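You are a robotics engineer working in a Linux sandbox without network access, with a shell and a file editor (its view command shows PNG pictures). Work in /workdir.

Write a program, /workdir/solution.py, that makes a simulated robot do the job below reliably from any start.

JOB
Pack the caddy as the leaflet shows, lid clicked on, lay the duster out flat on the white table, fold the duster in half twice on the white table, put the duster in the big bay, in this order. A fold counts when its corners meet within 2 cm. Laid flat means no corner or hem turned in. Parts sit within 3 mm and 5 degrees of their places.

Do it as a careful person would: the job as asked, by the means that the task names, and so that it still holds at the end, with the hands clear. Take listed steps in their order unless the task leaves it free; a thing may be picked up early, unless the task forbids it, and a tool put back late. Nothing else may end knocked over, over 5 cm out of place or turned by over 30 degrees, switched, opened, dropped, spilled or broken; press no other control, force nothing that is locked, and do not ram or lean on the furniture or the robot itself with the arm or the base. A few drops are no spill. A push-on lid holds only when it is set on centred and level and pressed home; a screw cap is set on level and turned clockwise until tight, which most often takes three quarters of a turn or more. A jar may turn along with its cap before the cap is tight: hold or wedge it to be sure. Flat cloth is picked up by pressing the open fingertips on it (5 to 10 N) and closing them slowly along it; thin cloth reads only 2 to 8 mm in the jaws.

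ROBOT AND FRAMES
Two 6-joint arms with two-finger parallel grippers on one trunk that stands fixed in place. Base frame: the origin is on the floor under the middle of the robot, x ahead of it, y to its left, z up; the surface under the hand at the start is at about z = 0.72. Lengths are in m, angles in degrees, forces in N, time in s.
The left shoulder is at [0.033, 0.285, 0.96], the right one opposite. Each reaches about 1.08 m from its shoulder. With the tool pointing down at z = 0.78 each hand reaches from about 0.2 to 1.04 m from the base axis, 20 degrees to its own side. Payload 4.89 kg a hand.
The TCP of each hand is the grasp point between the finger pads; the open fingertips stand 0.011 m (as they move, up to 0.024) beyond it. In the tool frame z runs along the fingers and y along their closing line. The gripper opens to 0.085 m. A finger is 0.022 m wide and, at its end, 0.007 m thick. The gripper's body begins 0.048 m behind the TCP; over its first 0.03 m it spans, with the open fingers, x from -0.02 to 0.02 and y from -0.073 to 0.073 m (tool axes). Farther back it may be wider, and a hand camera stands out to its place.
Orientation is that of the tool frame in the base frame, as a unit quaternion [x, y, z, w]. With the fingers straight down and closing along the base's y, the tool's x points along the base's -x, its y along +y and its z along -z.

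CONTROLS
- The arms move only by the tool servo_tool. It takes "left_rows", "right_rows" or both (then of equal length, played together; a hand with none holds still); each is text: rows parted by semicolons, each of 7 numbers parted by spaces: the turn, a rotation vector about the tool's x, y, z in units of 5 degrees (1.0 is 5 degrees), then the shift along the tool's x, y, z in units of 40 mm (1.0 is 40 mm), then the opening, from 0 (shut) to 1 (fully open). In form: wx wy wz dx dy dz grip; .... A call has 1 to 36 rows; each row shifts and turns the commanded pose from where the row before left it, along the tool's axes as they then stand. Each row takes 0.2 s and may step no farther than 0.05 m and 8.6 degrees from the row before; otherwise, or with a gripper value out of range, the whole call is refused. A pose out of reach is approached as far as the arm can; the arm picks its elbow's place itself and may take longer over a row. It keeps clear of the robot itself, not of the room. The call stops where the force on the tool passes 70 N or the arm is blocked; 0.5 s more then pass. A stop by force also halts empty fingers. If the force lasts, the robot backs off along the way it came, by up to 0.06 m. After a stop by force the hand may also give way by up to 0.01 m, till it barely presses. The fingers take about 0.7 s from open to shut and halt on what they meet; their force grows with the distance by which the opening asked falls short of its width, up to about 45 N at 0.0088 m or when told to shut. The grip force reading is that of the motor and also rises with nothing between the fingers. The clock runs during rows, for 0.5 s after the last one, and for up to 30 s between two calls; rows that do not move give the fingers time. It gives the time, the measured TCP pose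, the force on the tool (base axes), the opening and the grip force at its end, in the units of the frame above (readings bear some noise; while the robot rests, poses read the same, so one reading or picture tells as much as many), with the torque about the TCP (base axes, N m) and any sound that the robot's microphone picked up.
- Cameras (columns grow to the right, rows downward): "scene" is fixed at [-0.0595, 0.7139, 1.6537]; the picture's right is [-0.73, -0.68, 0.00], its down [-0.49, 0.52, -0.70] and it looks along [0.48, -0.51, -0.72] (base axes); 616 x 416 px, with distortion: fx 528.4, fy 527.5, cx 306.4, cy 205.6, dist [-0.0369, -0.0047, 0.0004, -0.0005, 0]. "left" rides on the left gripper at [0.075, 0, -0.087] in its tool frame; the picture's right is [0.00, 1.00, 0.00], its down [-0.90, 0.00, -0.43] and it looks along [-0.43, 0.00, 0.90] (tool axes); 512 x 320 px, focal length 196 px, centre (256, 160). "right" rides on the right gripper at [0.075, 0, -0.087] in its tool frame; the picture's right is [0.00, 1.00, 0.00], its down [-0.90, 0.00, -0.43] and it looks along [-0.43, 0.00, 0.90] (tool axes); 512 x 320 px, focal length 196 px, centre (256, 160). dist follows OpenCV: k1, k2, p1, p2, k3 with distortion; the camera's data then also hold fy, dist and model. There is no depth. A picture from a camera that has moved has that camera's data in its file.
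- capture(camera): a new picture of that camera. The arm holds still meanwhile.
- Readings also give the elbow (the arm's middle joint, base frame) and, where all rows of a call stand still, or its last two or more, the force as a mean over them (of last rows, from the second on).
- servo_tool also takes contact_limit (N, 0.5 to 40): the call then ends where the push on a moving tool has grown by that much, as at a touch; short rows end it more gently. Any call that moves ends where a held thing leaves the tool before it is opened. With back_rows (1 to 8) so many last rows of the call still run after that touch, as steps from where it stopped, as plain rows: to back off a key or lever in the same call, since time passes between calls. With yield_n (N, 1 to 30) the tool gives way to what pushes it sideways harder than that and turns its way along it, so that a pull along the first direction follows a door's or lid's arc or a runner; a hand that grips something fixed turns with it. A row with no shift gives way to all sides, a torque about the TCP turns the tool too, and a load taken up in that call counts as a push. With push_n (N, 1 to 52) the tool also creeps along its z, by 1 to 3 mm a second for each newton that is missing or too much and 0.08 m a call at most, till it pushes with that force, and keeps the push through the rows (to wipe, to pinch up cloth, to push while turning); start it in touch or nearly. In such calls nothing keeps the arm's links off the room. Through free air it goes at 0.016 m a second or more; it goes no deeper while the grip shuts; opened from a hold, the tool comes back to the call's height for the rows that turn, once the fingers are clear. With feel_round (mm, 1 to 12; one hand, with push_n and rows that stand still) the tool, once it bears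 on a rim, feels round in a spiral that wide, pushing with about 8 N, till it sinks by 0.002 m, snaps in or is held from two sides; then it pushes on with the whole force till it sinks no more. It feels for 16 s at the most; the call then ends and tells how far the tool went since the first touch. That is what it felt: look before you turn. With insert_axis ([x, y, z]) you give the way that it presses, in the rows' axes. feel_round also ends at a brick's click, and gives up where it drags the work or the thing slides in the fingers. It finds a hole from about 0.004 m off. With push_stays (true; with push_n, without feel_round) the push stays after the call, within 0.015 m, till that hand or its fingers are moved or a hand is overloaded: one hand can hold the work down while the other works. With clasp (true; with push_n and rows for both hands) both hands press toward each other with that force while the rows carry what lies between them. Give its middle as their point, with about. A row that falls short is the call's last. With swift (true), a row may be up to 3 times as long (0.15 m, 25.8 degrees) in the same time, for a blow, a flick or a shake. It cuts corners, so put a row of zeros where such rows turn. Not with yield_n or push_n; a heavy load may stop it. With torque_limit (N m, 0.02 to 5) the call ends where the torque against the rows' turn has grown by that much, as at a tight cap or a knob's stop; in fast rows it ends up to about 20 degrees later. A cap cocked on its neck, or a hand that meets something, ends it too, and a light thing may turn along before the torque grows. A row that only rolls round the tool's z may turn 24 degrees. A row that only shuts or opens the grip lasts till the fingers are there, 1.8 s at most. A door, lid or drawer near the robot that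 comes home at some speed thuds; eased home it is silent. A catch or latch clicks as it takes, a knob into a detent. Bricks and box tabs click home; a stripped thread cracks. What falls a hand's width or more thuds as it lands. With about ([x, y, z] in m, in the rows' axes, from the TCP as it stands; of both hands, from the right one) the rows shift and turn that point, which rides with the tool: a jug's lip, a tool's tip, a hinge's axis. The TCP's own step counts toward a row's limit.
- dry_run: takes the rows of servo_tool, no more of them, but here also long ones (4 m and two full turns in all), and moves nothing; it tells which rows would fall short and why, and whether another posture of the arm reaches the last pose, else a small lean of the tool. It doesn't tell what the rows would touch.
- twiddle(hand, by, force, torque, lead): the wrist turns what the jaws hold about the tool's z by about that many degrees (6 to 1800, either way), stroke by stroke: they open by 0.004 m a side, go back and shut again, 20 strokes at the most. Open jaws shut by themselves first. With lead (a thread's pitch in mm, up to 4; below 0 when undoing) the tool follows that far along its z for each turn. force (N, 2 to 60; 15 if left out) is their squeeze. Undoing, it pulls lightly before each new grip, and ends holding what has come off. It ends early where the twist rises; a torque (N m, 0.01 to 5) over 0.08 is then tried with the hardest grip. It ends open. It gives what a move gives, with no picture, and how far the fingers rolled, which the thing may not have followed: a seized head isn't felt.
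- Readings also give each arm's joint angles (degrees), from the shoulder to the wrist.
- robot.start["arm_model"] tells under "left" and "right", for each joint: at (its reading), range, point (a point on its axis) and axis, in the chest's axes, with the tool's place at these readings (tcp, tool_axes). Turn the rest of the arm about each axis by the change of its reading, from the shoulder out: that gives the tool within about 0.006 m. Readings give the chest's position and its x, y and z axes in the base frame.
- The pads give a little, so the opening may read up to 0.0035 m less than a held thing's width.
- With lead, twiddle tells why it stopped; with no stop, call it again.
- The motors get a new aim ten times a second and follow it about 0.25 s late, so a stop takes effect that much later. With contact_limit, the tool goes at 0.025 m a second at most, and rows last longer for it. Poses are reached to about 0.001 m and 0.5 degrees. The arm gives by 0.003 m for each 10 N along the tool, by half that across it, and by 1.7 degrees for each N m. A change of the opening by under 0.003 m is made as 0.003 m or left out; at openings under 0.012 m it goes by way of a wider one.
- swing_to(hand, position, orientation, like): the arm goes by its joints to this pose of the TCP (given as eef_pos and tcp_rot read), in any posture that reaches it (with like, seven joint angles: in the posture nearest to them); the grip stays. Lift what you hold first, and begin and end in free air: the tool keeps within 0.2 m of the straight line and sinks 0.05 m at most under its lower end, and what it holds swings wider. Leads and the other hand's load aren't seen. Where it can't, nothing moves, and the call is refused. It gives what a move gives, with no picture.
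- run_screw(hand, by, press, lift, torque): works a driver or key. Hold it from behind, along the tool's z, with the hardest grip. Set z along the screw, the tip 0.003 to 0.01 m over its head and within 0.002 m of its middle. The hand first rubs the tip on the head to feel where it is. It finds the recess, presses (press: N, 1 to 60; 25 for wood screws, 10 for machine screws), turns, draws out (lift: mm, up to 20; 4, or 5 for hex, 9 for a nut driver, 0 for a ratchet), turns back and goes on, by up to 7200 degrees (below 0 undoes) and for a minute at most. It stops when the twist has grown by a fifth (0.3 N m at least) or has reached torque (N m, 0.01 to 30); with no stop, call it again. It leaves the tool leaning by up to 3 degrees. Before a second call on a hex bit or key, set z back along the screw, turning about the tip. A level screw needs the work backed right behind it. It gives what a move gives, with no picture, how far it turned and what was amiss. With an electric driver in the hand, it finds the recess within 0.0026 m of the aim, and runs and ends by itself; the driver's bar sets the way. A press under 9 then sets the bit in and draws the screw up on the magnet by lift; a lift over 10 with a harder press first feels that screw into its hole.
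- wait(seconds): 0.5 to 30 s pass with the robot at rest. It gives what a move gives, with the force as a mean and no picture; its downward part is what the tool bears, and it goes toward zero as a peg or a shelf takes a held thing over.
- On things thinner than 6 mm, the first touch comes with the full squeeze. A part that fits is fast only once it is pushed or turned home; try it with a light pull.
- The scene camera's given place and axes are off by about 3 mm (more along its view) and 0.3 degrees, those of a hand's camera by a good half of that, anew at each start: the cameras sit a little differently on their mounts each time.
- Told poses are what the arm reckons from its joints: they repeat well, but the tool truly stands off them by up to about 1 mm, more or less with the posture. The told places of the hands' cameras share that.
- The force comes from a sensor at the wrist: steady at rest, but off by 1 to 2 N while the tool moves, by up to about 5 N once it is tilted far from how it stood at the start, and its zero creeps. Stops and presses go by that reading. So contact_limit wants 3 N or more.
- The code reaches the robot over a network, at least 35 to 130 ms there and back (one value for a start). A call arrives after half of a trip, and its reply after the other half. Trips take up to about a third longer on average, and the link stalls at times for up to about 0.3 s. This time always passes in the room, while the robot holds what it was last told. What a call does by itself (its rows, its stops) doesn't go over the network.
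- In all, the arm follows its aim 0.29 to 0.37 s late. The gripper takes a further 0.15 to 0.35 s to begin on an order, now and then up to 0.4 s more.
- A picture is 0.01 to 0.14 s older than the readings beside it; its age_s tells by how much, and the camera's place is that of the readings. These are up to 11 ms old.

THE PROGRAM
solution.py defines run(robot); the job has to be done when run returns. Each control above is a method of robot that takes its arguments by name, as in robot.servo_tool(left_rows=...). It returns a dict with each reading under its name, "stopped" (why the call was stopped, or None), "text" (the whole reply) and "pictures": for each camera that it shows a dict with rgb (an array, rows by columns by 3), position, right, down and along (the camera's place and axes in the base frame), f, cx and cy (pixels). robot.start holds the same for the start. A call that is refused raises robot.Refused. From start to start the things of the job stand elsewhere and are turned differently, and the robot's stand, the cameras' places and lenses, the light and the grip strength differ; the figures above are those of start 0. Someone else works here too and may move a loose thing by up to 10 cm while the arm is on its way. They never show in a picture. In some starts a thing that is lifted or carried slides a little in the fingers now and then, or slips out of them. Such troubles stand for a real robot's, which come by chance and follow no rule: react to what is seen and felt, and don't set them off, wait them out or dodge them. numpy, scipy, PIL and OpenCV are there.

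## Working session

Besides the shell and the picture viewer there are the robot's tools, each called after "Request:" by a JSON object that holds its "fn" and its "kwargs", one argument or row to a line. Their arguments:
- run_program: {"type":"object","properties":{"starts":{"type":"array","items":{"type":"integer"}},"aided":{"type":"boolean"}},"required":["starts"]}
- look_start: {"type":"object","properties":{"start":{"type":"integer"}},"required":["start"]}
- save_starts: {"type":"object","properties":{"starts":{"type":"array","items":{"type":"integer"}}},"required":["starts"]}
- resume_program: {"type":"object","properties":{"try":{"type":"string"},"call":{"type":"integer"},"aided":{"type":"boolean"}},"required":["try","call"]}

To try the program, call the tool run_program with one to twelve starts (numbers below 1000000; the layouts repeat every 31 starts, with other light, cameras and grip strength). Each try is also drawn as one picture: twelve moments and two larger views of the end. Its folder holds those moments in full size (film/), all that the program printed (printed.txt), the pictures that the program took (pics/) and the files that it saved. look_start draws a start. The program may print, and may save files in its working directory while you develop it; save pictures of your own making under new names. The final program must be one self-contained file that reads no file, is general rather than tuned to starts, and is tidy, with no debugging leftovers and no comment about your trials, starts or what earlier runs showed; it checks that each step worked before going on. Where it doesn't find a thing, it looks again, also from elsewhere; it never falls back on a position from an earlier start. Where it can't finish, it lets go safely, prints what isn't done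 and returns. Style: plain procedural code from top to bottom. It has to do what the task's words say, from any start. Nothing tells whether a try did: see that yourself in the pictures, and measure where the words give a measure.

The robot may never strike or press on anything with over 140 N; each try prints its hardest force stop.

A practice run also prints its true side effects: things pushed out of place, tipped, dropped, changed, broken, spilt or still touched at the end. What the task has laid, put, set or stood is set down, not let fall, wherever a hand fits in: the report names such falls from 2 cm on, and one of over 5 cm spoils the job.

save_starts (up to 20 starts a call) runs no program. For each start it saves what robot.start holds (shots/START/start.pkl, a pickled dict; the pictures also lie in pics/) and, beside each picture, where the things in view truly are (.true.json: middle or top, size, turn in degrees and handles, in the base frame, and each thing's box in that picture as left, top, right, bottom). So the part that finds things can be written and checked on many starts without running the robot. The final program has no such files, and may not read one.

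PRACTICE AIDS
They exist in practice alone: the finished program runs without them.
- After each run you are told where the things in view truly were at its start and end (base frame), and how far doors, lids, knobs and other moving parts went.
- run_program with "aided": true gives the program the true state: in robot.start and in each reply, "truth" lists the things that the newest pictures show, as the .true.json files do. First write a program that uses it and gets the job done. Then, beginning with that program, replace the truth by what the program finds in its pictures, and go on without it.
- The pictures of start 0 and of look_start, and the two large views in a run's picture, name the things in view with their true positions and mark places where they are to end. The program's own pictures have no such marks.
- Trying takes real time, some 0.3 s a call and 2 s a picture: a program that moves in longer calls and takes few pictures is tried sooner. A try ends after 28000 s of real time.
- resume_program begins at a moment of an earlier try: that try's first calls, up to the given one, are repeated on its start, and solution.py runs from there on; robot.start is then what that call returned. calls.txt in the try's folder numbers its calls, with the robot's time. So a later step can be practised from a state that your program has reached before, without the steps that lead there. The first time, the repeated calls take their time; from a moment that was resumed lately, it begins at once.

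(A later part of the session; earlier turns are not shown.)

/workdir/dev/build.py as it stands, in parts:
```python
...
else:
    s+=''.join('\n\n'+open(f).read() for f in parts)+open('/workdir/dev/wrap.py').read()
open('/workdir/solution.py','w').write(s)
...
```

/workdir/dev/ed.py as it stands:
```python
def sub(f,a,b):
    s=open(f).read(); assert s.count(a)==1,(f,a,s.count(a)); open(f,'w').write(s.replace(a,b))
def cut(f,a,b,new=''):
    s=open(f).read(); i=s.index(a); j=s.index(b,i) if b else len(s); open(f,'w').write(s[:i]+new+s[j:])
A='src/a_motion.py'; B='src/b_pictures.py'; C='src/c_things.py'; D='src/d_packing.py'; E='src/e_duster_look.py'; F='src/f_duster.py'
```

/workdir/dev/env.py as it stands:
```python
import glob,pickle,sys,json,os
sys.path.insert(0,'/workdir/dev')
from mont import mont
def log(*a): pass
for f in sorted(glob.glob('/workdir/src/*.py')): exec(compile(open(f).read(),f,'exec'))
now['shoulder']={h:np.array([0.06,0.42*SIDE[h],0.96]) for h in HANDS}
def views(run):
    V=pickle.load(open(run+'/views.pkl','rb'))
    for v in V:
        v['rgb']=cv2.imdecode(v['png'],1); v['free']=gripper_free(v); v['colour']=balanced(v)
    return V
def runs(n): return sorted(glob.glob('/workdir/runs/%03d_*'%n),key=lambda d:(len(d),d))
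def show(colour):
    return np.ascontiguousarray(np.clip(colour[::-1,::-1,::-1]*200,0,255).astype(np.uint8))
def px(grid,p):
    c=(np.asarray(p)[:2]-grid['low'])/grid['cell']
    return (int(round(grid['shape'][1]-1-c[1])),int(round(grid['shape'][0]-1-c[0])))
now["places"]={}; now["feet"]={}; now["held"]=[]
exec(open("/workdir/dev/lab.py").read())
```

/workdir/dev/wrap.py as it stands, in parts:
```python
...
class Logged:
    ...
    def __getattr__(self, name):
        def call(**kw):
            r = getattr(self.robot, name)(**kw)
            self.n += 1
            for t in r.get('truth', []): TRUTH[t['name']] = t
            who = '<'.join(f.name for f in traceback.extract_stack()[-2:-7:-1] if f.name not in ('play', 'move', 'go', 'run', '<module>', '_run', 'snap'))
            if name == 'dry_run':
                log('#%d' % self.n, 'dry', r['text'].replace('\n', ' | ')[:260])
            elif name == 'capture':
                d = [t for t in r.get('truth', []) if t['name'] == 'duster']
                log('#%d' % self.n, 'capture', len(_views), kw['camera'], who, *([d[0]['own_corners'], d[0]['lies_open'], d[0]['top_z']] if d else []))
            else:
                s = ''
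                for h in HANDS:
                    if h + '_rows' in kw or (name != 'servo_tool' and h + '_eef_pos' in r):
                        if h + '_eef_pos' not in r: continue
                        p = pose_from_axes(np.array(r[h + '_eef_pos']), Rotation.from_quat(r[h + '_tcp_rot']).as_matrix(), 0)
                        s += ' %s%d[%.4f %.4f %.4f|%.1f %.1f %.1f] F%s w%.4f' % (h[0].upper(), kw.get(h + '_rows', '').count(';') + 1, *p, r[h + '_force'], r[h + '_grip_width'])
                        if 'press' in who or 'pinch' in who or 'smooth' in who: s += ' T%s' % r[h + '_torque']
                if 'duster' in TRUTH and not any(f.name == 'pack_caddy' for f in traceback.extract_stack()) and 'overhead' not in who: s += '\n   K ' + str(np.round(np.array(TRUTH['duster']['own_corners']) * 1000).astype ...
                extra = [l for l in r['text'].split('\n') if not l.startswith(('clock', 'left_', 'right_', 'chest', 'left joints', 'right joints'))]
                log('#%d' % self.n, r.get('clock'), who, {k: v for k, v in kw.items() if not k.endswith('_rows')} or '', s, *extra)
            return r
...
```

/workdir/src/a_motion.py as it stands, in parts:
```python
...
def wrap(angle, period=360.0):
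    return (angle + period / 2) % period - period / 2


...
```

View /workdir/view/a.png

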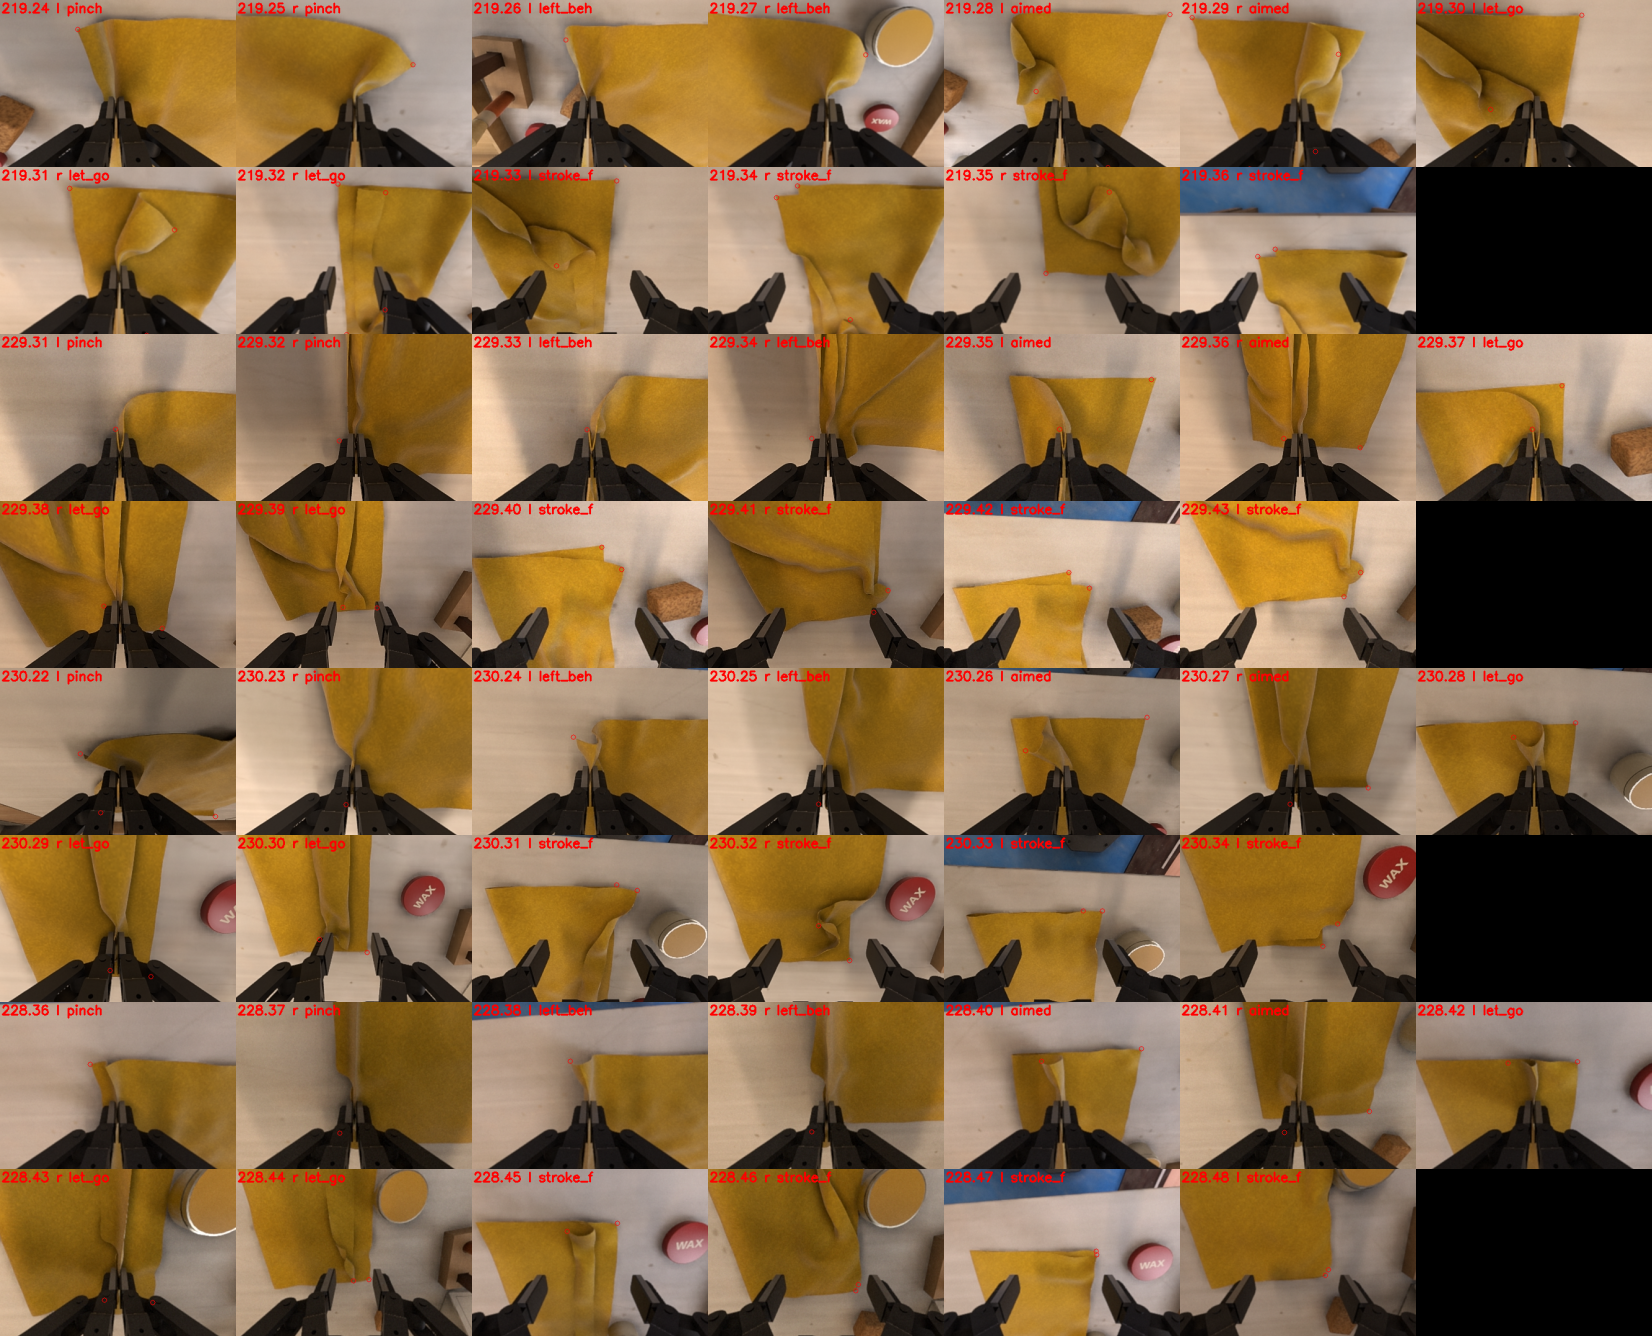

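```bash
cd /workdir; dev/sm 047 | cut -c1-330; for s in 217 221 222 223 225 226; do echo == $s; grep -n -B3 -m1 -E "TROUBLE the arm|^Traceback" runs/048_start$s/log.txt | grep -v "   K" | cut -c1-420; done; grep -h "70 N\|passed\|force on" runs/048_start2{17,30}/log.txt | cut -c1-400
```

```text
192 top 1 | 18 . 31 > 64 > 81 > 90 > 86 > 90 > r0.0 !pinch did not 84 > 78 > !duster would not  || flat z[1,3,1,2]
193 top 1 | 18 > 22 . 26 > 51 > 60 > 80 > 84 > 74 > 76 > !duster would not  || flat z[1,3,3,1]
196 top 1 | 17 . 19 > 39 > 65 > 80 > 86 > 83 > 86 > 84 > !duster would not  || flat z[4,3,1,4] l2.0 r1.7 b0.4 b1.0 [[-8,-35,0],[24,-35,5]]  || fold1 [35, 41] l2.9 r6.7 b0.7 b0.3 [[-45,15,2],[-4,34,15]]  || fold2 64 l8.1 b0.5  || bay 309
199 top 1 | 22 > 22 . 41 > !arm did not 25 > 61 > 86 > 88 > 84 > 74 > !duster would not  || flat z[1,2,2,1]
202 top 0 | 17 > 44 > 74 > 74 > 87 > 99(s9 c9 h6)  || flat z[1,9,10,17] l2.4 r1.9 b0.0 b0.0 [[-5,-7,13],[-16,-31,1]]  || fold1 [16, 35] l2.9 r2.9 b0.0 b0.0 [[-13,-3,1],[-27,26,2]]  || fold2 38 l2.9 b1.0  || bay 263
205 top 1 | 23 . 38 > l0.0 !pinch did not 36 > 61 > 64 > 88 > 89 > 74 > 74 > !duster would not  || flat z[1,1,1,1] l4.9 r2.3 b1.0 b1.0
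210 top 1 | 15 . 20 > 27 > 40 > 47 > 64 > 77 > 82 > 75 > !duster would not  || flat z[1,1,1,1]
213 top 0 | 16 > 44 > 45 > 53 > 87 > 98(s7 c15 h3) > 87 > 98(s12 c9 h4) > 89 > !duster would not  || flat z[1,18,5,1] l2.7 r2.1 b0.0 b0.0 [[-20,-31,0],[-3,-8,13]]  || fold1 [16, 37] l3.3 r2.7 b0.0 b0.0 [[-20,-23,0],[-11,6,11]]  || fold2 32 l3.3 b0.0  || bay 51
== 217
57-#27 52.5 carry_through<hang_and_lay   L2[0.2309 -0.1556 1.0692|-85.7 -0.1 -0.4] F[-0.8, 0.7, -1.2] w0.0036 R2[0.2316 -0.4440 1.0688|-85.5 -0.2 0.5] F[0.0, 0.0, -0.2] w0.0020
59:TROUBLE the arm did not get where it was sent
== 221
209-#104 199.2 carry_through<hang_and_lay   L22[0.7694 -0.0218 0.9205|-100.4 5.8 -3.4] F[0.2, 0.3, -0.8] w0.0033 R22[0.7716 -0.2652 0.9183|-100.9 0.5 -0.0] F[-0.2, -0.5, 0.2] w0.0000
211:TROUBLE the arm did not get where it was sent (stopped in row 11 (right hand): the held thing left the tool; the commanded pose is now the measured one)
== 222
333-#169 330.3 press_evenly<pinch   R3[0.6344 -0.1914 0.8034|5.1 10.2 0.7] F[-0.5, 0.4, 0.0] w0.0565 T[-0.05, -0.06, -0.01]
335:TROUBLE the arm did not get where it was sent
== 223
653-#348 627.8 stroke_flat<let_go   R3[0.8315 -0.1952 0.7982|7.2 0.6 -3.4] F[0.0, 0.7, -0.7] w0.0133
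655:Traceback (most recent call last):
== 225
258-#134 240.0 stroke_flat<let_go   L5[0.6343 0.0802 0.8010|0.2 0.1 -0.2] F[0.1, -0.4, -0.3] w0.0124
260:Traceback (most recent call last):
== 226
553-#292 533.4 stroke_flat<let_go   R3[0.6278 -0.1918 0.8013|9.8 5.5 -0.8] F[-0.5, -0.1, -0.7] w0.0127
555:Traceback (most recent call last):
   K [[229, -459, 1049], [224, -453, 792], [203, -135, 811], [193, -191, 1043]] stopped in row 13 (left hand): the force on the tool changed by as much as was asked; the commanded pose now lies on the row's line, as far along as the tool got
SPAN 0.2323 0.2714 stopped in row 13 (left hand): the force on the tool changed by as much as was asked; the commanded pose now lies on the row's line, as far along as the tool got
   K [[633, -483, 726], [387, -405, 721], [442, -159, 761], [727, -214, 727]] stops so far: 1, the hardest at 70 N stopped in row 15 (right hand): the force on the tool passed its limit at 70 N (the readings are from after the stop); the commanded pose is now the measured one
   K [[634, -483, 726], [388, -405, 721], [489, -170, 760], [727, -213, 727]] stops so far: 1, the hardest at 70 N
   K [[250, -471, 769], [193, -420, 1017], [265, -201, 1079], [252, -157, 756]] stops so far: 1, the hardest at 70 N
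   K [[230, -459, 767], [192, -422, 1017], [264, -193, 1079], [228, -158, 753]] stops so far: 1, the hardest at 70 N
   K [[224, -458, 766], [192, -422, 1016], [264, -193, 1079], [225, -156, 754]] stops so far: 1, the hardest at 70 N
   K [[316, -478, 721], [545, -419, 727], [615, -177, 763], [303, -153, 726]] stops so far: 1, the hardest at 70 N
   K [[316, -478, 721], [543, -415, 722], [589, -151, 748], [303, -153, 726]] stops so far: 1, the hardest at 70 N
   K [[316, -478, 721], [542, -416, 721], [587, -152, 749], [303, -153, 726]] stops so far: 1, the hardest at 70 N
   K [[316, -478, 721], [542, -416, 721], [587, -151, 748], [303, -153, 726]] stops so far: 1, the hardest at 70 N
   K [[316, -478, 721], [542, -416, 721], [586, -151, 747], [303, -153, 726]] stops so far: 1, the hardest at 70 N
   K [[317, -478, 721], [542, -414, 721], [635, -149, 722], [303, -153, 726]] stops so far: 1, the hardest at 70 N
   K [[317, -478, 721], [542, -414, 721], [636, -148, 722], [303, -153, 726]] stops so far: 1, the hardest at 70 N
   K [[317, -478, 721], [542, -414, 721], [636, -148, 722], [303, -153, 726]] stops so far: 1, the hardest at 70 N
   K [[317, -478, 721], [542, -414, 721], [636, -148, 722], [303, -153, 726]] stops so far: 1, the hardest at 70 N
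   K [[320, -479, 721], [573, -390, 726], [636, -147, 722], [303, -154, 726]] stops so far: 1, the hardest at 70 N
   K [[320, -479, 721], [571, -391, 724], [636, -147, 722], [303, -154, 726]] stops so far: 1, the hardest at 70 N
#179 349.1 overhead<look_at_duster   L22[0.4537 0.4502 1.0813|-0.5 -0.3 0.1] F[-0.4, -0.2, -0.4] w0.0840 R22[0.5298 -0.3067 1.1114|0.2 -10.0 -0.0] F[-0.4, -0.4, -0.4] w0.0844 stops so far: 1, the hardest at 70 N
   K [[320, -479, 721], [571, -391, 724], [636, -147, 722], [303, -154, 726]] stops so far: 1, the hardest at 70 N
   K [[320, -479, 721], [571, -391, 724], [636, -147, 722], [303, -154, 726]] stops so far: 1, the hardest at 70 N
   K [[320, -479, 721], [571, -391, 723], [636, -147, 722], [303, -154, 726]] stops so far: 1, the hardest at 70 N
   K [[320, -479, 721], [604, -414, 721], [636, -146, 722], [305, -156, 726]] stops so far: 1, the hardest at 70 N
   K [[320, -479, 721], [605, -410, 721], [636, -146, 722], [306, -157, 726]] stops so far: 1, the hardest at 70 N stopped in row 2 (right hand): the held thing left the tool; the commanded pose is now the measured one
#188 365.2 overhead<look_at_duster   L13[0.4496 0.4502 1.0800|0.0 0.2 -0.1] F[-0.5, 0.9, 0.0] w0.0840 R13[0.5294 -0.3120 1.1113|0.1 -9.8 0.2] F[0.0, -0.7, -0.1] w0.0853 stops so far: 1, the hardest at 70 N
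   K [[320, -479, 721], [605, -410, 721], [636, -146, 722], [306, -157, 726]] stops so far: 1, the hardest at 70 N
   K [[320, -479, 721], [605, -410, 721], [636, -146, 722], [306, -157, 726]] stops so far: 1, the hardest at 70 N
   K [[320, -479, 721], [608, -410, 725], [636, -146, 722], [306, -157, 726]] stops so far: 1, the hardest at 70 N
   K [[322, -482, 721], [608, -412, 721], [636, -146, 722], [306, -157, 726]] stops so far: 1, the hardest at 70 N
   K [[322, -482, 721], [607, -412, 722], [636, -146, 722], [306, -157, 726]] stops so far: 1, the hardest at 70 N
#197 382.6 overhead<look_at_duster   L18[0.4500 0.4502 1.0805|0.0 -0.2 -0.3] F[0.1, 1.2, -0.4] w0.0840 R18[0.5325 -0.3118 1.1115|-0.1 -10.0 0.0] F[0.0, -0.2, -0.2] w0.0844 stops so far: 1, the hardest at 70 N
   K [[322, -482, 721], [607, -412, 722], [636, -146, 722], [306, -157, 726]] stops so far: 1, the hardest at 70 N
   K [[322, -482, 721], [607, -412, 722], [636, -146, 722], [306, -157, 726]] stops so far: 1, the hardest at 70 N
   K [[322, -482, 721], [607, -412, 721], [636, -146, 722], [306, -157, 726]] stops so far: 1, the hardest at 70 N
   K [[322, -482, 721], [645, -462, 732], [637, -145, 722], [306, -157, 726]] stops so far: 1, the hardest at 70 N
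   K [[322, -482, 721], [645, -464, 732], [637, -145, 722], [306, -157, 726]] stops so far: 1, the hardest at 70 N stopped in row 2 (right hand): the held thing left the tool; the commanded pose is now the measured one
#206 397.6 overhead<look_at_duster   L11[0.4497 0.4501 1.0796|0.0 0.2 -0.1] F[-0.4, 0.3, -0.4] w0.0840 R11[0.5333 -0.3136 1.1115|-0.2 -9.8 -0.1] F[0.3, -1.0, 0.1] w0.0832 stops so far: 1, the hardest at 70 N
#208 401.6 overhead<look_at_duster   L15[0.4500 0.4501 1.0796|0.0 -0.1 0.3] F[-0.3, 0.1, -0.9] w0.0840 R15[0.4758 -0.3725 1.1112|-90.1 -0.2 10.2] F[-0.2, 0.1, 0.7] w0.0832 stops so far: 1, the hardest at 70 N
#210 407.9 overhead<look_at_duster   L27[0.4501 0.4501 1.0802|0.0 -0.2 -0.1] F[0.2, 0.6, -0.7] w0.0840 R27[0.4767 -0.2558 1.1114|89.9 -0.2 -9.9] F[0.0, -1.2, -0.5] w0.0832 stops so far: 1, the hardest at 70 N
   K [[322, -482, 721], [645, -464, 732], [637, -145, 722], [306, -157, 726]] stops so far: 1, the hardest at 70 N
   K [[322, -482, 721], [645, -464, 732], [637, -145, 722], [306, -157, 726]] stops so far: 1, the hardest at 70 N
   K [[322, -482, 721], [645, -464, 732], [637, -145, 722], [306, -157, 726]] stops so far: 1, the hardest at 70 N
   K [[322, -482, 721], [645, -464, 732], [637, -145, 722], [306, -157, 726]] stops so far: 1, the hardest at 70 N
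   K [[325, -481, 721], [647, -459, 732], [614, -144, 721], [314, -152, 725]] stops so far: 1, the hardest at 70 N
   K [[325, -481, 721], [647, -459, 732], [613, -144, 721], [315, -152, 725]] stops so far: 1, the hardest at 70 N
   K [[325, -481, 721], [647, -459, 732], [613, -144, 721], [315, -152, 725]] stops so far: 1, the hardest at 70 N
   K [[325, -481, 721], [647, -459, 732], [613, -144, 721], [315, -152, 725]] stops so far: 1, the hardest at 70 N
   K [[325, -481, 721], [647, -459, 732], [613, -144, 721], [315, -152, 725]] stops so far: 1, the hardest at 70 N
   K [[325, -481, 721], [647, -459, 732], [613, -144, 721], [315, -152, 725]] stops so far: 1, the hardest at 70 N
   K [[321, -480, 721], [645, -456, 732], [613, -145, 721], [344, -156, 721]] stops so far: 1, the hardest at 70 N
   K [[321, -480, 721], [645, -456, 732], [613, -145, 721], [346, -156, 721]] stops so far: 1, the hardest at 70 N
   K [[290, -358, 721], [614, -366, 732], [619, -48, 760], [361, -45, 761]] stops so far: 1, the hardest at 70 N
   K [[290, -358, 721], [614, -366, 732], [619, -195, 779], [387, -203, 773]] stops so far: 1, the hardest at 70 N
   K [[288, -385, 721], [613, -366, 732], [607, -293, 739], [355, -287, 726]] stops so far: 1, the hardest at 70 N
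   K [[288, -385, 721], [614, -369, 730], [631, -364, 727], [370, -288, 723]] stops so far: 1, the hardest at 70 N
   K [[288, -385, 721], [614, -369, 729], [631, -364, 727], [367, -283, 724]] stops so far: 1, the hardest at 70 N
   K [[288, -385, 721], [614, -369, 729], [631, -364, 727], [367, -283, 724]] stops so far: 1, the hardest at 70 N
   K [[288, -385, 721], [614, -369, 729], [631, -364, 727], [367, -283, 724]] stops so far: 1, the hardest at 70 N
   K [[290, -386, 721], [616, -367, 729], [634, -360, 726], [367, -283, 724]] stops so far: 1, the hardest at 70 N
   K [[290, -386, 721], [616, -367, 729], [633, -360, 726], [367, -282, 724]] stops so far: 1, the hardest at 70 N
   K [[290, -386, 721], [616, -367, 729], [633, -360, 726], [366, -282, 722]] stops so far: 1, the hardest at 70 N
   K [[290, -386, 721], [616, -367, 729], [633, -360, 726], [365, -282, 722]] stops so far: 1, the hardest at 70 N
   K [[285, -385, 721], [612, -373, 724], [623, -371, 723], [387, -337, 749]] stops so far: 1, the hardest at 70 N
   K [[285, -386, 721], [612, -373, 724], [623, -371, 723], [383, -338, 724]] stops so far: 1, the hardest at 70 N stopped in row 2 (right hand): the held thing left the tool; the commanded pose is now the measured one
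   K [[285, -386, 721], [612, -373, 724], [623, -371, 723], [383, -339, 723]] stops so far: 1, the hardest at 70 N
   K [[285, -386, 721], [612, -373, 724], [623, -371, 723], [383, -339, 723]] stops so far: 1, the hardest at 70 N
   K [[285, -386, 721], [612, -373, 724], [623, -372, 724], [383, -339, 723]] stops so far: 1, the hardest at 70 N
   K [[285, -386, 721], [613, -373, 724], [624, -371, 724], [383, -338, 723]] stops so far: 1, the hardest at 70 N
   K [[285, -386, 721], [612, -374, 724], [624, -372, 723], [383, -338, 723]] stops so far: 1, the hardest at 70 N
   K [[285, -386, 721], [612, -374, 724], [624, -372, 723], [383, -338, 723]] stops so far: 1, the hardest at 70 N
   K [[285, -386, 721], [612, -374, 724], [624, -372, 723], [383, -338, 723]] stops so far: 1, the hardest at 70 N
   K [[285, -387, 721], [612, -374, 724], [624, -372, 724], [386, -336, 724]] stops so far: 1, the hardest at 70 N
   K [[285, -392, 721], [613, -373, 724], [624, -372, 724], [332, -408, 735]] stops so far: 1, the hardest at 70 N
   K [[285, -392, 721], [613, -373, 724], [624, -371, 724], [312, -419, 736]] stops so far: 1, the hardest at 70 N stopped in row 2 (right hand): the held thing left the tool; the commanded pose is now the measured one
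#263 505.1 overhead<look_at_duster   L18[0.4504 0.4497 1.0802|0.0 0.0 0.1] F[0.2, 0.7, -0.6] w0.0848 R18[0.4638 -0.3574 1.1109|-90.0 0.0 10.2] F[-0.2, -0.1, 0.9] w0.0840 stops so far: 1, the hardest at 70 N
#265 511.5 overhead<look_at_duster   L27[0.4504 0.4497 1.0802|0.0 0.0 0.1] F[0.4, 0.6, -0.7] w0.0848 R27[0.4464 -0.2560 1.1113|89.9 -0.0 -10.2] F[-0.4, -1.1, -0.7] w0.0840 stops so far: 1, the hardest at 70 N
   K [[285, -392, 721], [613, -373, 724], [624, -371, 724], [312, -419, 736]] stops so far: 1, the hardest at 70 N
   K [[285, -392, 721], [613, -373, 724], [624, -371, 724], [312, -419, 736]] stops so far: 1, the hardest at 70 N
   K [[285, -392, 721], [613, -373, 724], [624, -371, 724], [312, -419, 736]] stops so far: 1, the hardest at 70 N
   K [[322, -385, 721], [609, -375, 724], [620, -374, 724], [316, -412, 742]] stops so far: 1, the hardest at 70 N
   K [[330, -396, 732], [609, -375, 724], [620, -374, 723], [331, -425, 749]] stops so far: 1, the hardest at 70 N
   K [[330, -395, 732], [609, -375, 724], [621, -373, 723], [332, -423, 746]] stops so far: 1, the hardest at 70 N
   K [[329, -395, 732], [609, -375, 724], [621, -373, 723], [332, -423, 747]] stops so far: 1, the hardest at 70 N
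   K [[329, -395, 732], [609, -375, 724], [621, -373, 723], [332, -423, 747]] stops so far: 1, the hardest at 70 N
   K [[329, -395, 732], [609, -375, 724], [621, -373, 723], [332, -423, 747]] stops so far: 1, the hardest at 70 N
   K [[329, -395, 732], [609, -375, 724], [621, -373, 723], [332, -423, 747]] stops so far: 1, the hardest at 70 N
   K [[329, -395, 732], [605, -363, 724], [616, -360, 723], [332, -423, 747]] stops so far: 1, the hardest at 70 N
   K [[329, -395, 732], [605, -363, 724], [616, -360, 723], [332, -423, 746]] stops so far: 1, the hardest at 70 N
   K [[261, -399, 780], [531, -396, 724], [543, -394, 724], [272, -415, 806]] stops so far: 1, the hardest at 70 N
   K [[422, -358, 788], [528, -399, 724], [540, -398, 724], [426, -376, 815]] stops so far: 1, the hardest at 70 N
   K [[507, -376, 740], [553, -388, 724], [564, -385, 725], [515, -396, 766]] stops so far: 1, the hardest at 70 N
   K [[513, -382, 733], [559, -388, 724], [571, -385, 725], [550, -387, 763]] stops so far: 1, the hardest at 70 N
   K [[505, -381, 726], [559, -389, 723], [571, -385, 722], [572, -383, 723]] stops so far: 1, the hardest at 70 N
   K [[505, -381, 726], [559, -389, 723], [571, -385, 723], [572, -383, 723]] stops so far: 1, the hardest at 70 N
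   K [[505, -381, 726], [559, -389, 723], [571, -385, 723], [572, -383, 723]] stops so far: 1, the hardest at 70 N
   K [[544, -377, 737], [560, -389, 723], [571, -385, 723], [576, -395, 727]] stops so far: 1, the hardest at 70 N
   K [[544, -377, 737], [560, -388, 722], [571, -385, 721], [576, -395, 724]] stops so far: 1, the hardest at 70 N stopped in row 2 (right hand): the held thing left the tool; the commanded pose is now the measured one
   K [[544, -377, 737], [560, -388, 722], [571, -385, 721], [576, -395, 724]] stops so far: 1, the hardest at 70 N
   K [[544, -377, 737], [560, -388, 722], [572, -385, 721], [576, -395, 724]] stops so far: 1, the hardest at 70 N
   K [[577, -367, 738], [563, -386, 722], [574, -383, 721], [579, -393, 724]] stops so far: 1, the hardest at 70 N
   K [[572, -368, 739], [563, -386, 722], [574, -383, 721], [579, -392, 724]] stops so far: 1, the hardest at 70 N stopped in row 2 (left hand): the held thing left the tool; the commanded pose is now the measured one
   K [[572, -368, 739], [563, -386, 722], [574, -383, 721], [579, -392, 724]] stops so far: 1, the hardest at 70 N
   K [[572, -368, 739], [563, -386, 722], [574, -383, 721], [579, -392, 724]] stops so far: 1, the hardest at 70 N
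   K [[572, -368, 739], [563, -386, 722], [574, -383, 721], [579, -392, 724]] stops so far: 1, the hardest at 70 N
   K [[577, -370, 734], [561, -389, 721], [572, -385, 721], [577, -395, 724]] stops so far: 1, the hardest at 70 N
   K [[571, -370, 739], [561, -388, 722], [573, -385, 721], [578, -394, 724]] stops so far: 1, the hardest at 70 N stopped in row 2 (right hand): the held thing left the tool; the commanded pose is now the measured one
#312 590.5 overhead<look_at_duster   L10[0.4495 0.4499 1.0794|-0.1 0.1 -0.0] F[-0.2, 0.1, -0.7] w0.0844 R10[0.4672 -0.3693 1.1115|-90.1 0.0 10.1] F[-0.1, 0.0, 0.6] w0.0840 stops so far: 1, the hardest at 70 N
#314 596.8 overhead<look_at_duster   L27[0.4495 0.4499 1.0794|-0.1 0.0 0.0] F[-0.2, -0.3, -0.7] w0.0844 R27[0.4841 -0.2618 1.1112|89.8 -0.3 -10.1] F[-0.4, -1.1, -0.4] w0.0840 stops so far: 1, the hardest at 70 N
   K [[571, -370, 739], [561, -388, 722], [573, -385, 721], [578, -394, 724]] stops so far: 1, the hardest at 70 N
   K [[571, -370, 739], [561, -388, 722], [573, -385, 721], [578, -394, 724]] stops so far: 1, the hardest at 70 N
   K [[566, -372, 740], [560, -390, 723], [571, -386, 723], [576, -396, 727]] stops so far: 1, the hardest at 70 N
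   K [[565, -373, 740], [559, -391, 723], [571, -388, 723], [575, -397, 727]] stops so far: 1, the hardest at 70 N
   K [[553, -341, 742], [541, -376, 724], [534, -364, 721], [533, -366, 734]] stops so far: 1, the hardest at 70 N
   K [[551, -329, 743], [554, -374, 729], [535, -356, 722], [534, -356, 736]] stops so far: 1, the hardest at 70 N
   K [[525, -309, 784], [552, -376, 731], [512, -336, 762], [511, -338, 776]] stops so far: 1, the hardest at 70 N
   K [[573, 307, 967], [427, 273, 732], [551, 310, 943], [544, 317, 951]] stops so far: 1, the hardest at 70 N
   K [[419, 155, 765], [392, 234, 727], [401, 161, 735], [394, 168, 742]] stops so far: 1, the hardest at 70 N
   K [[395, 131, 751], [392, 234, 727], [395, 152, 735], [382, 150, 730]] stops so far: 1, the hardest at 70 N
   K [[395, 131, 751], [392, 234, 727], [396, 152, 735], [382, 150, 729]] stops so far: 1, the hardest at 70 N
   K [[396, 131, 750], [392, 234, 727], [395, 152, 734], [382, 150, 729]] stops so far: 1, the hardest at 70 N
   K [[395, 132, 752], [392, 234, 726], [393, 152, 735], [380, 149, 732]] stops so far: 1, the hardest at 70 N
   K [[371, 118, 727], [373, 216, 727], [370, 130, 727], [359, 131, 726]] stops so far: 1, the hardest at 70 N
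   K [[367, 116, 744], [371, 212, 727], [373, 124, 728], [351, 129, 727]] stops so far: 1, the hardest at 70 N
   K [[367, 116, 744], [371, 212, 727], [373, 124, 728], [351, 129, 727]] stops so far: 1, the hardest at 70 N
   K [[279, -125, 1055], [280, -439, 1059], [269, -446, 763], [266, -132, 759]] stopped in row 9 (left hand): the force on the tool changed by as much as was asked; the commanded pose now lies on the row's line, as far along as the tool got
SPAN 0.2638 0.286 stopped in row 9 (left hand): the force on the tool changed by as much as was asked; the commanded pose now lies on the row's line, as far along as the tool got
   K [[683, -122, 729], [653, -103, 721], [380, -119, 749], [391, -137, 721]] stops so far: 1, the hardest at 70 N stopped in row 15 (right hand): the force on the tool passed its limit at 70 N (the readings are from after the stop); the commanded pose is now the measured one
   K [[683, -122, 729], [653, -103, 721], [380, -119, 749], [391, -137, 721]] stops so far: 1, the hardest at 70 N
   K [[656, -120, 729], [623, -102, 721], [352, -121, 791], [360, -141, 761]] stops so far: 1, the hardest at 70 N
   K [[656, -120, 729], [624, -102, 721], [527, -86, 803], [524, -110, 770]] stops so far: 1, the hardest at 70 N
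   K [[663, -120, 732], [638, -103, 721], [599, -88, 752], [587, -113, 725]] stops so far: 1, the hardest at 70 N
   K [[669, -117, 727], [639, -101, 721], [648, -91, 745], [586, -115, 731]] stops so far: 1, the hardest at 70 N
   K [[666, -118, 732], [639, -101, 721], [645, -88, 748], [587, -112, 749]] stops so far: 1, the hardest at 70 N
   K [[666, -118, 732], [639, -101, 721], [645, -88, 747], [587, -112, 749]] stops so far: 1, the hardest at 70 N
   K [[666, -118, 731], [639, -101, 721], [645, -88, 747], [588, -112, 749]] stops so far: 1, the hardest at 70 N
   K [[695, -114, 721], [658, -95, 720], [678, -74, 728], [654, -92, 741]] stops so far: 1, the hardest at 70 N
   K [[693, -113, 728], [660, -96, 721], [677, -73, 728], [647, -95, 753]] stops so far: 1, the hardest at 70 N stopped in row 2 (left hand): the held thing left the tool; the commanded pose is now the measured one
   K [[693, -113, 728], [660, -96, 721], [677, -73, 728], [647, -95, 753]] stops so far: 1, the hardest at 70 N
   K [[693, -113, 729], [660, -96, 721], [676, -73, 729], [647, -95, 752]] stops so far: 1, the hardest at 70 N
   K [[694, -115, 728], [662, -98, 721], [675, -74, 722], [650, -92, 752]] stops so far: 1, the hardest at 70 N
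   K [[694, -115, 728], [661, -98, 721], [675, -74, 722], [649, -92, 753]] stops so far: 1, the hardest at 70 N
   K [[694, -115, 728], [661, -98, 721], [675, -74, 722], [649, -92, 753]] stops so far: 1, the hardest at 70 N
   K [[694, -115, 728], [661, -98, 721], [675, -74, 722], [649, -92, 753]] stops so far: 1, the hardest at 70 N
   K [[694, -115, 728], [661, -98, 721], [675, -74, 722], [649, -93, 754]] stops so far: 1, the hardest at 70 N
   K [[696, -112, 721], [663, -97, 720], [686, -76, 721], [660, -81, 736]] stops so far: 1, the hardest at 70 N
   K [[696, -112, 725], [664, -98, 720], [681, -70, 721], [654, -84, 747]] stops so far: 1, the hardest at 70 N stopped in row 2 (left hand): the held thing left the tool; the commanded pose is now the measured one
#182 345.6 overhead<look_at_duster   L19[0.4496 0.4497 1.0807|0.2 0.0 -0.2] F[0.4, -0.5, -0.2] w0.0845 R19[0.5767 -0.2418 1.1112|-90.1 -0.1 9.7] F[-0.1, -0.4, 0.6] w0.0845 stops so far: 1, the hardest at 70 N
#184 352.0 overhead<look_at_duster   L27[0.4496 0.4498 1.0807|-0.1 0.2 0.1] F[0.8, -0.7, -0.1] w0.0845 R27[0.6191 -0.1080 1.1114|90.0 -0.1 -9.6] F[0.5, -0.1, 0.1] w0.0845 stops so far: 1, the hardest at 70 N
   K [[696, -112, 725], [664, -98, 720], [681, -70, 721], [654, -84, 747]] stops so far: 1, the hardest at 70 N
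   K [[696, -112, 724], [664, -98, 720], [681, -70, 721], [652, -87, 752]] stops so far: 1, the hardest at 70 N
   K [[697, -112, 720], [663, -98, 720], [682, -70, 721], [657, -91, 750]] stops so far: 1, the hardest at 70 N
   K [[696, -115, 720], [655, -105, 720], [658, -114, 726], [655, -107, 756]] stops so far: 1, the hardest at 70 N
   K [[693, -116, 720], [653, -105, 720], [652, -117, 727], [647, -114, 758]] stops so far: 1, the hardest at 70 N
   K [[689, -116, 729], [660, -104, 721], [634, -141, 765], [629, -137, 796]] stops so far: 1, the hardest at 70 N
   K [[708, -18, 721], [702, 10, 721], [646, 98, 953], [644, 94, 984]] stops so far: 1, the hardest at 70 N
   K [[665, 4, 742], [663, 54, 772], [493, 251, 738], [490, 248, 769]] stops so far: 1, the hardest at 70 N
   K [[665, 4, 742], [664, 54, 771], [465, 263, 727], [471, 251, 758]] stops so far: 1, the hardest at 70 N
   K [[665, 4, 742], [664, 54, 771], [465, 262, 727], [474, 249, 761]] stops so far: 1, the hardest at 70 N
   K [[665, 4, 742], [664, 54, 770], [461, 261, 728], [473, 251, 759]] stops so far: 1, the hardest at 70 N
   K [[664, 6, 743], [664, 56, 769], [456, 260, 728], [487, 241, 767]] stops so far: 1, the hardest at 70 N
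   K [[650, 40, 741], [662, 92, 742], [436, 276, 726], [443, 285, 750]] stops so far: 1, the hardest at 70 N
   K [[650, 41, 741], [662, 94, 739], [436, 276, 727], [438, 277, 751]] stops so far: 1, the hardest at 70 N stopped in row 2 (left hand): the held thing left the tool; the commanded pose is now the measured one
   K [[650, 41, 741], [662, 94, 739], [436, 276, 727], [438, 277, 751]] stops so far: 1, the hardest at 70 N
```

```bash
cd /workdir; python3 - <<'E'
import sys; sys.path.insert(0,'dev')
from ed import *
sub('dev/wrap.py',"'left joints', 'right joints'))]","'left joints', 'right joints', 'stops so far'))]")
E
cd dev; python3 vc.py 48 0.3 225 226 227 228 229 230
```

```text
(no output)
```

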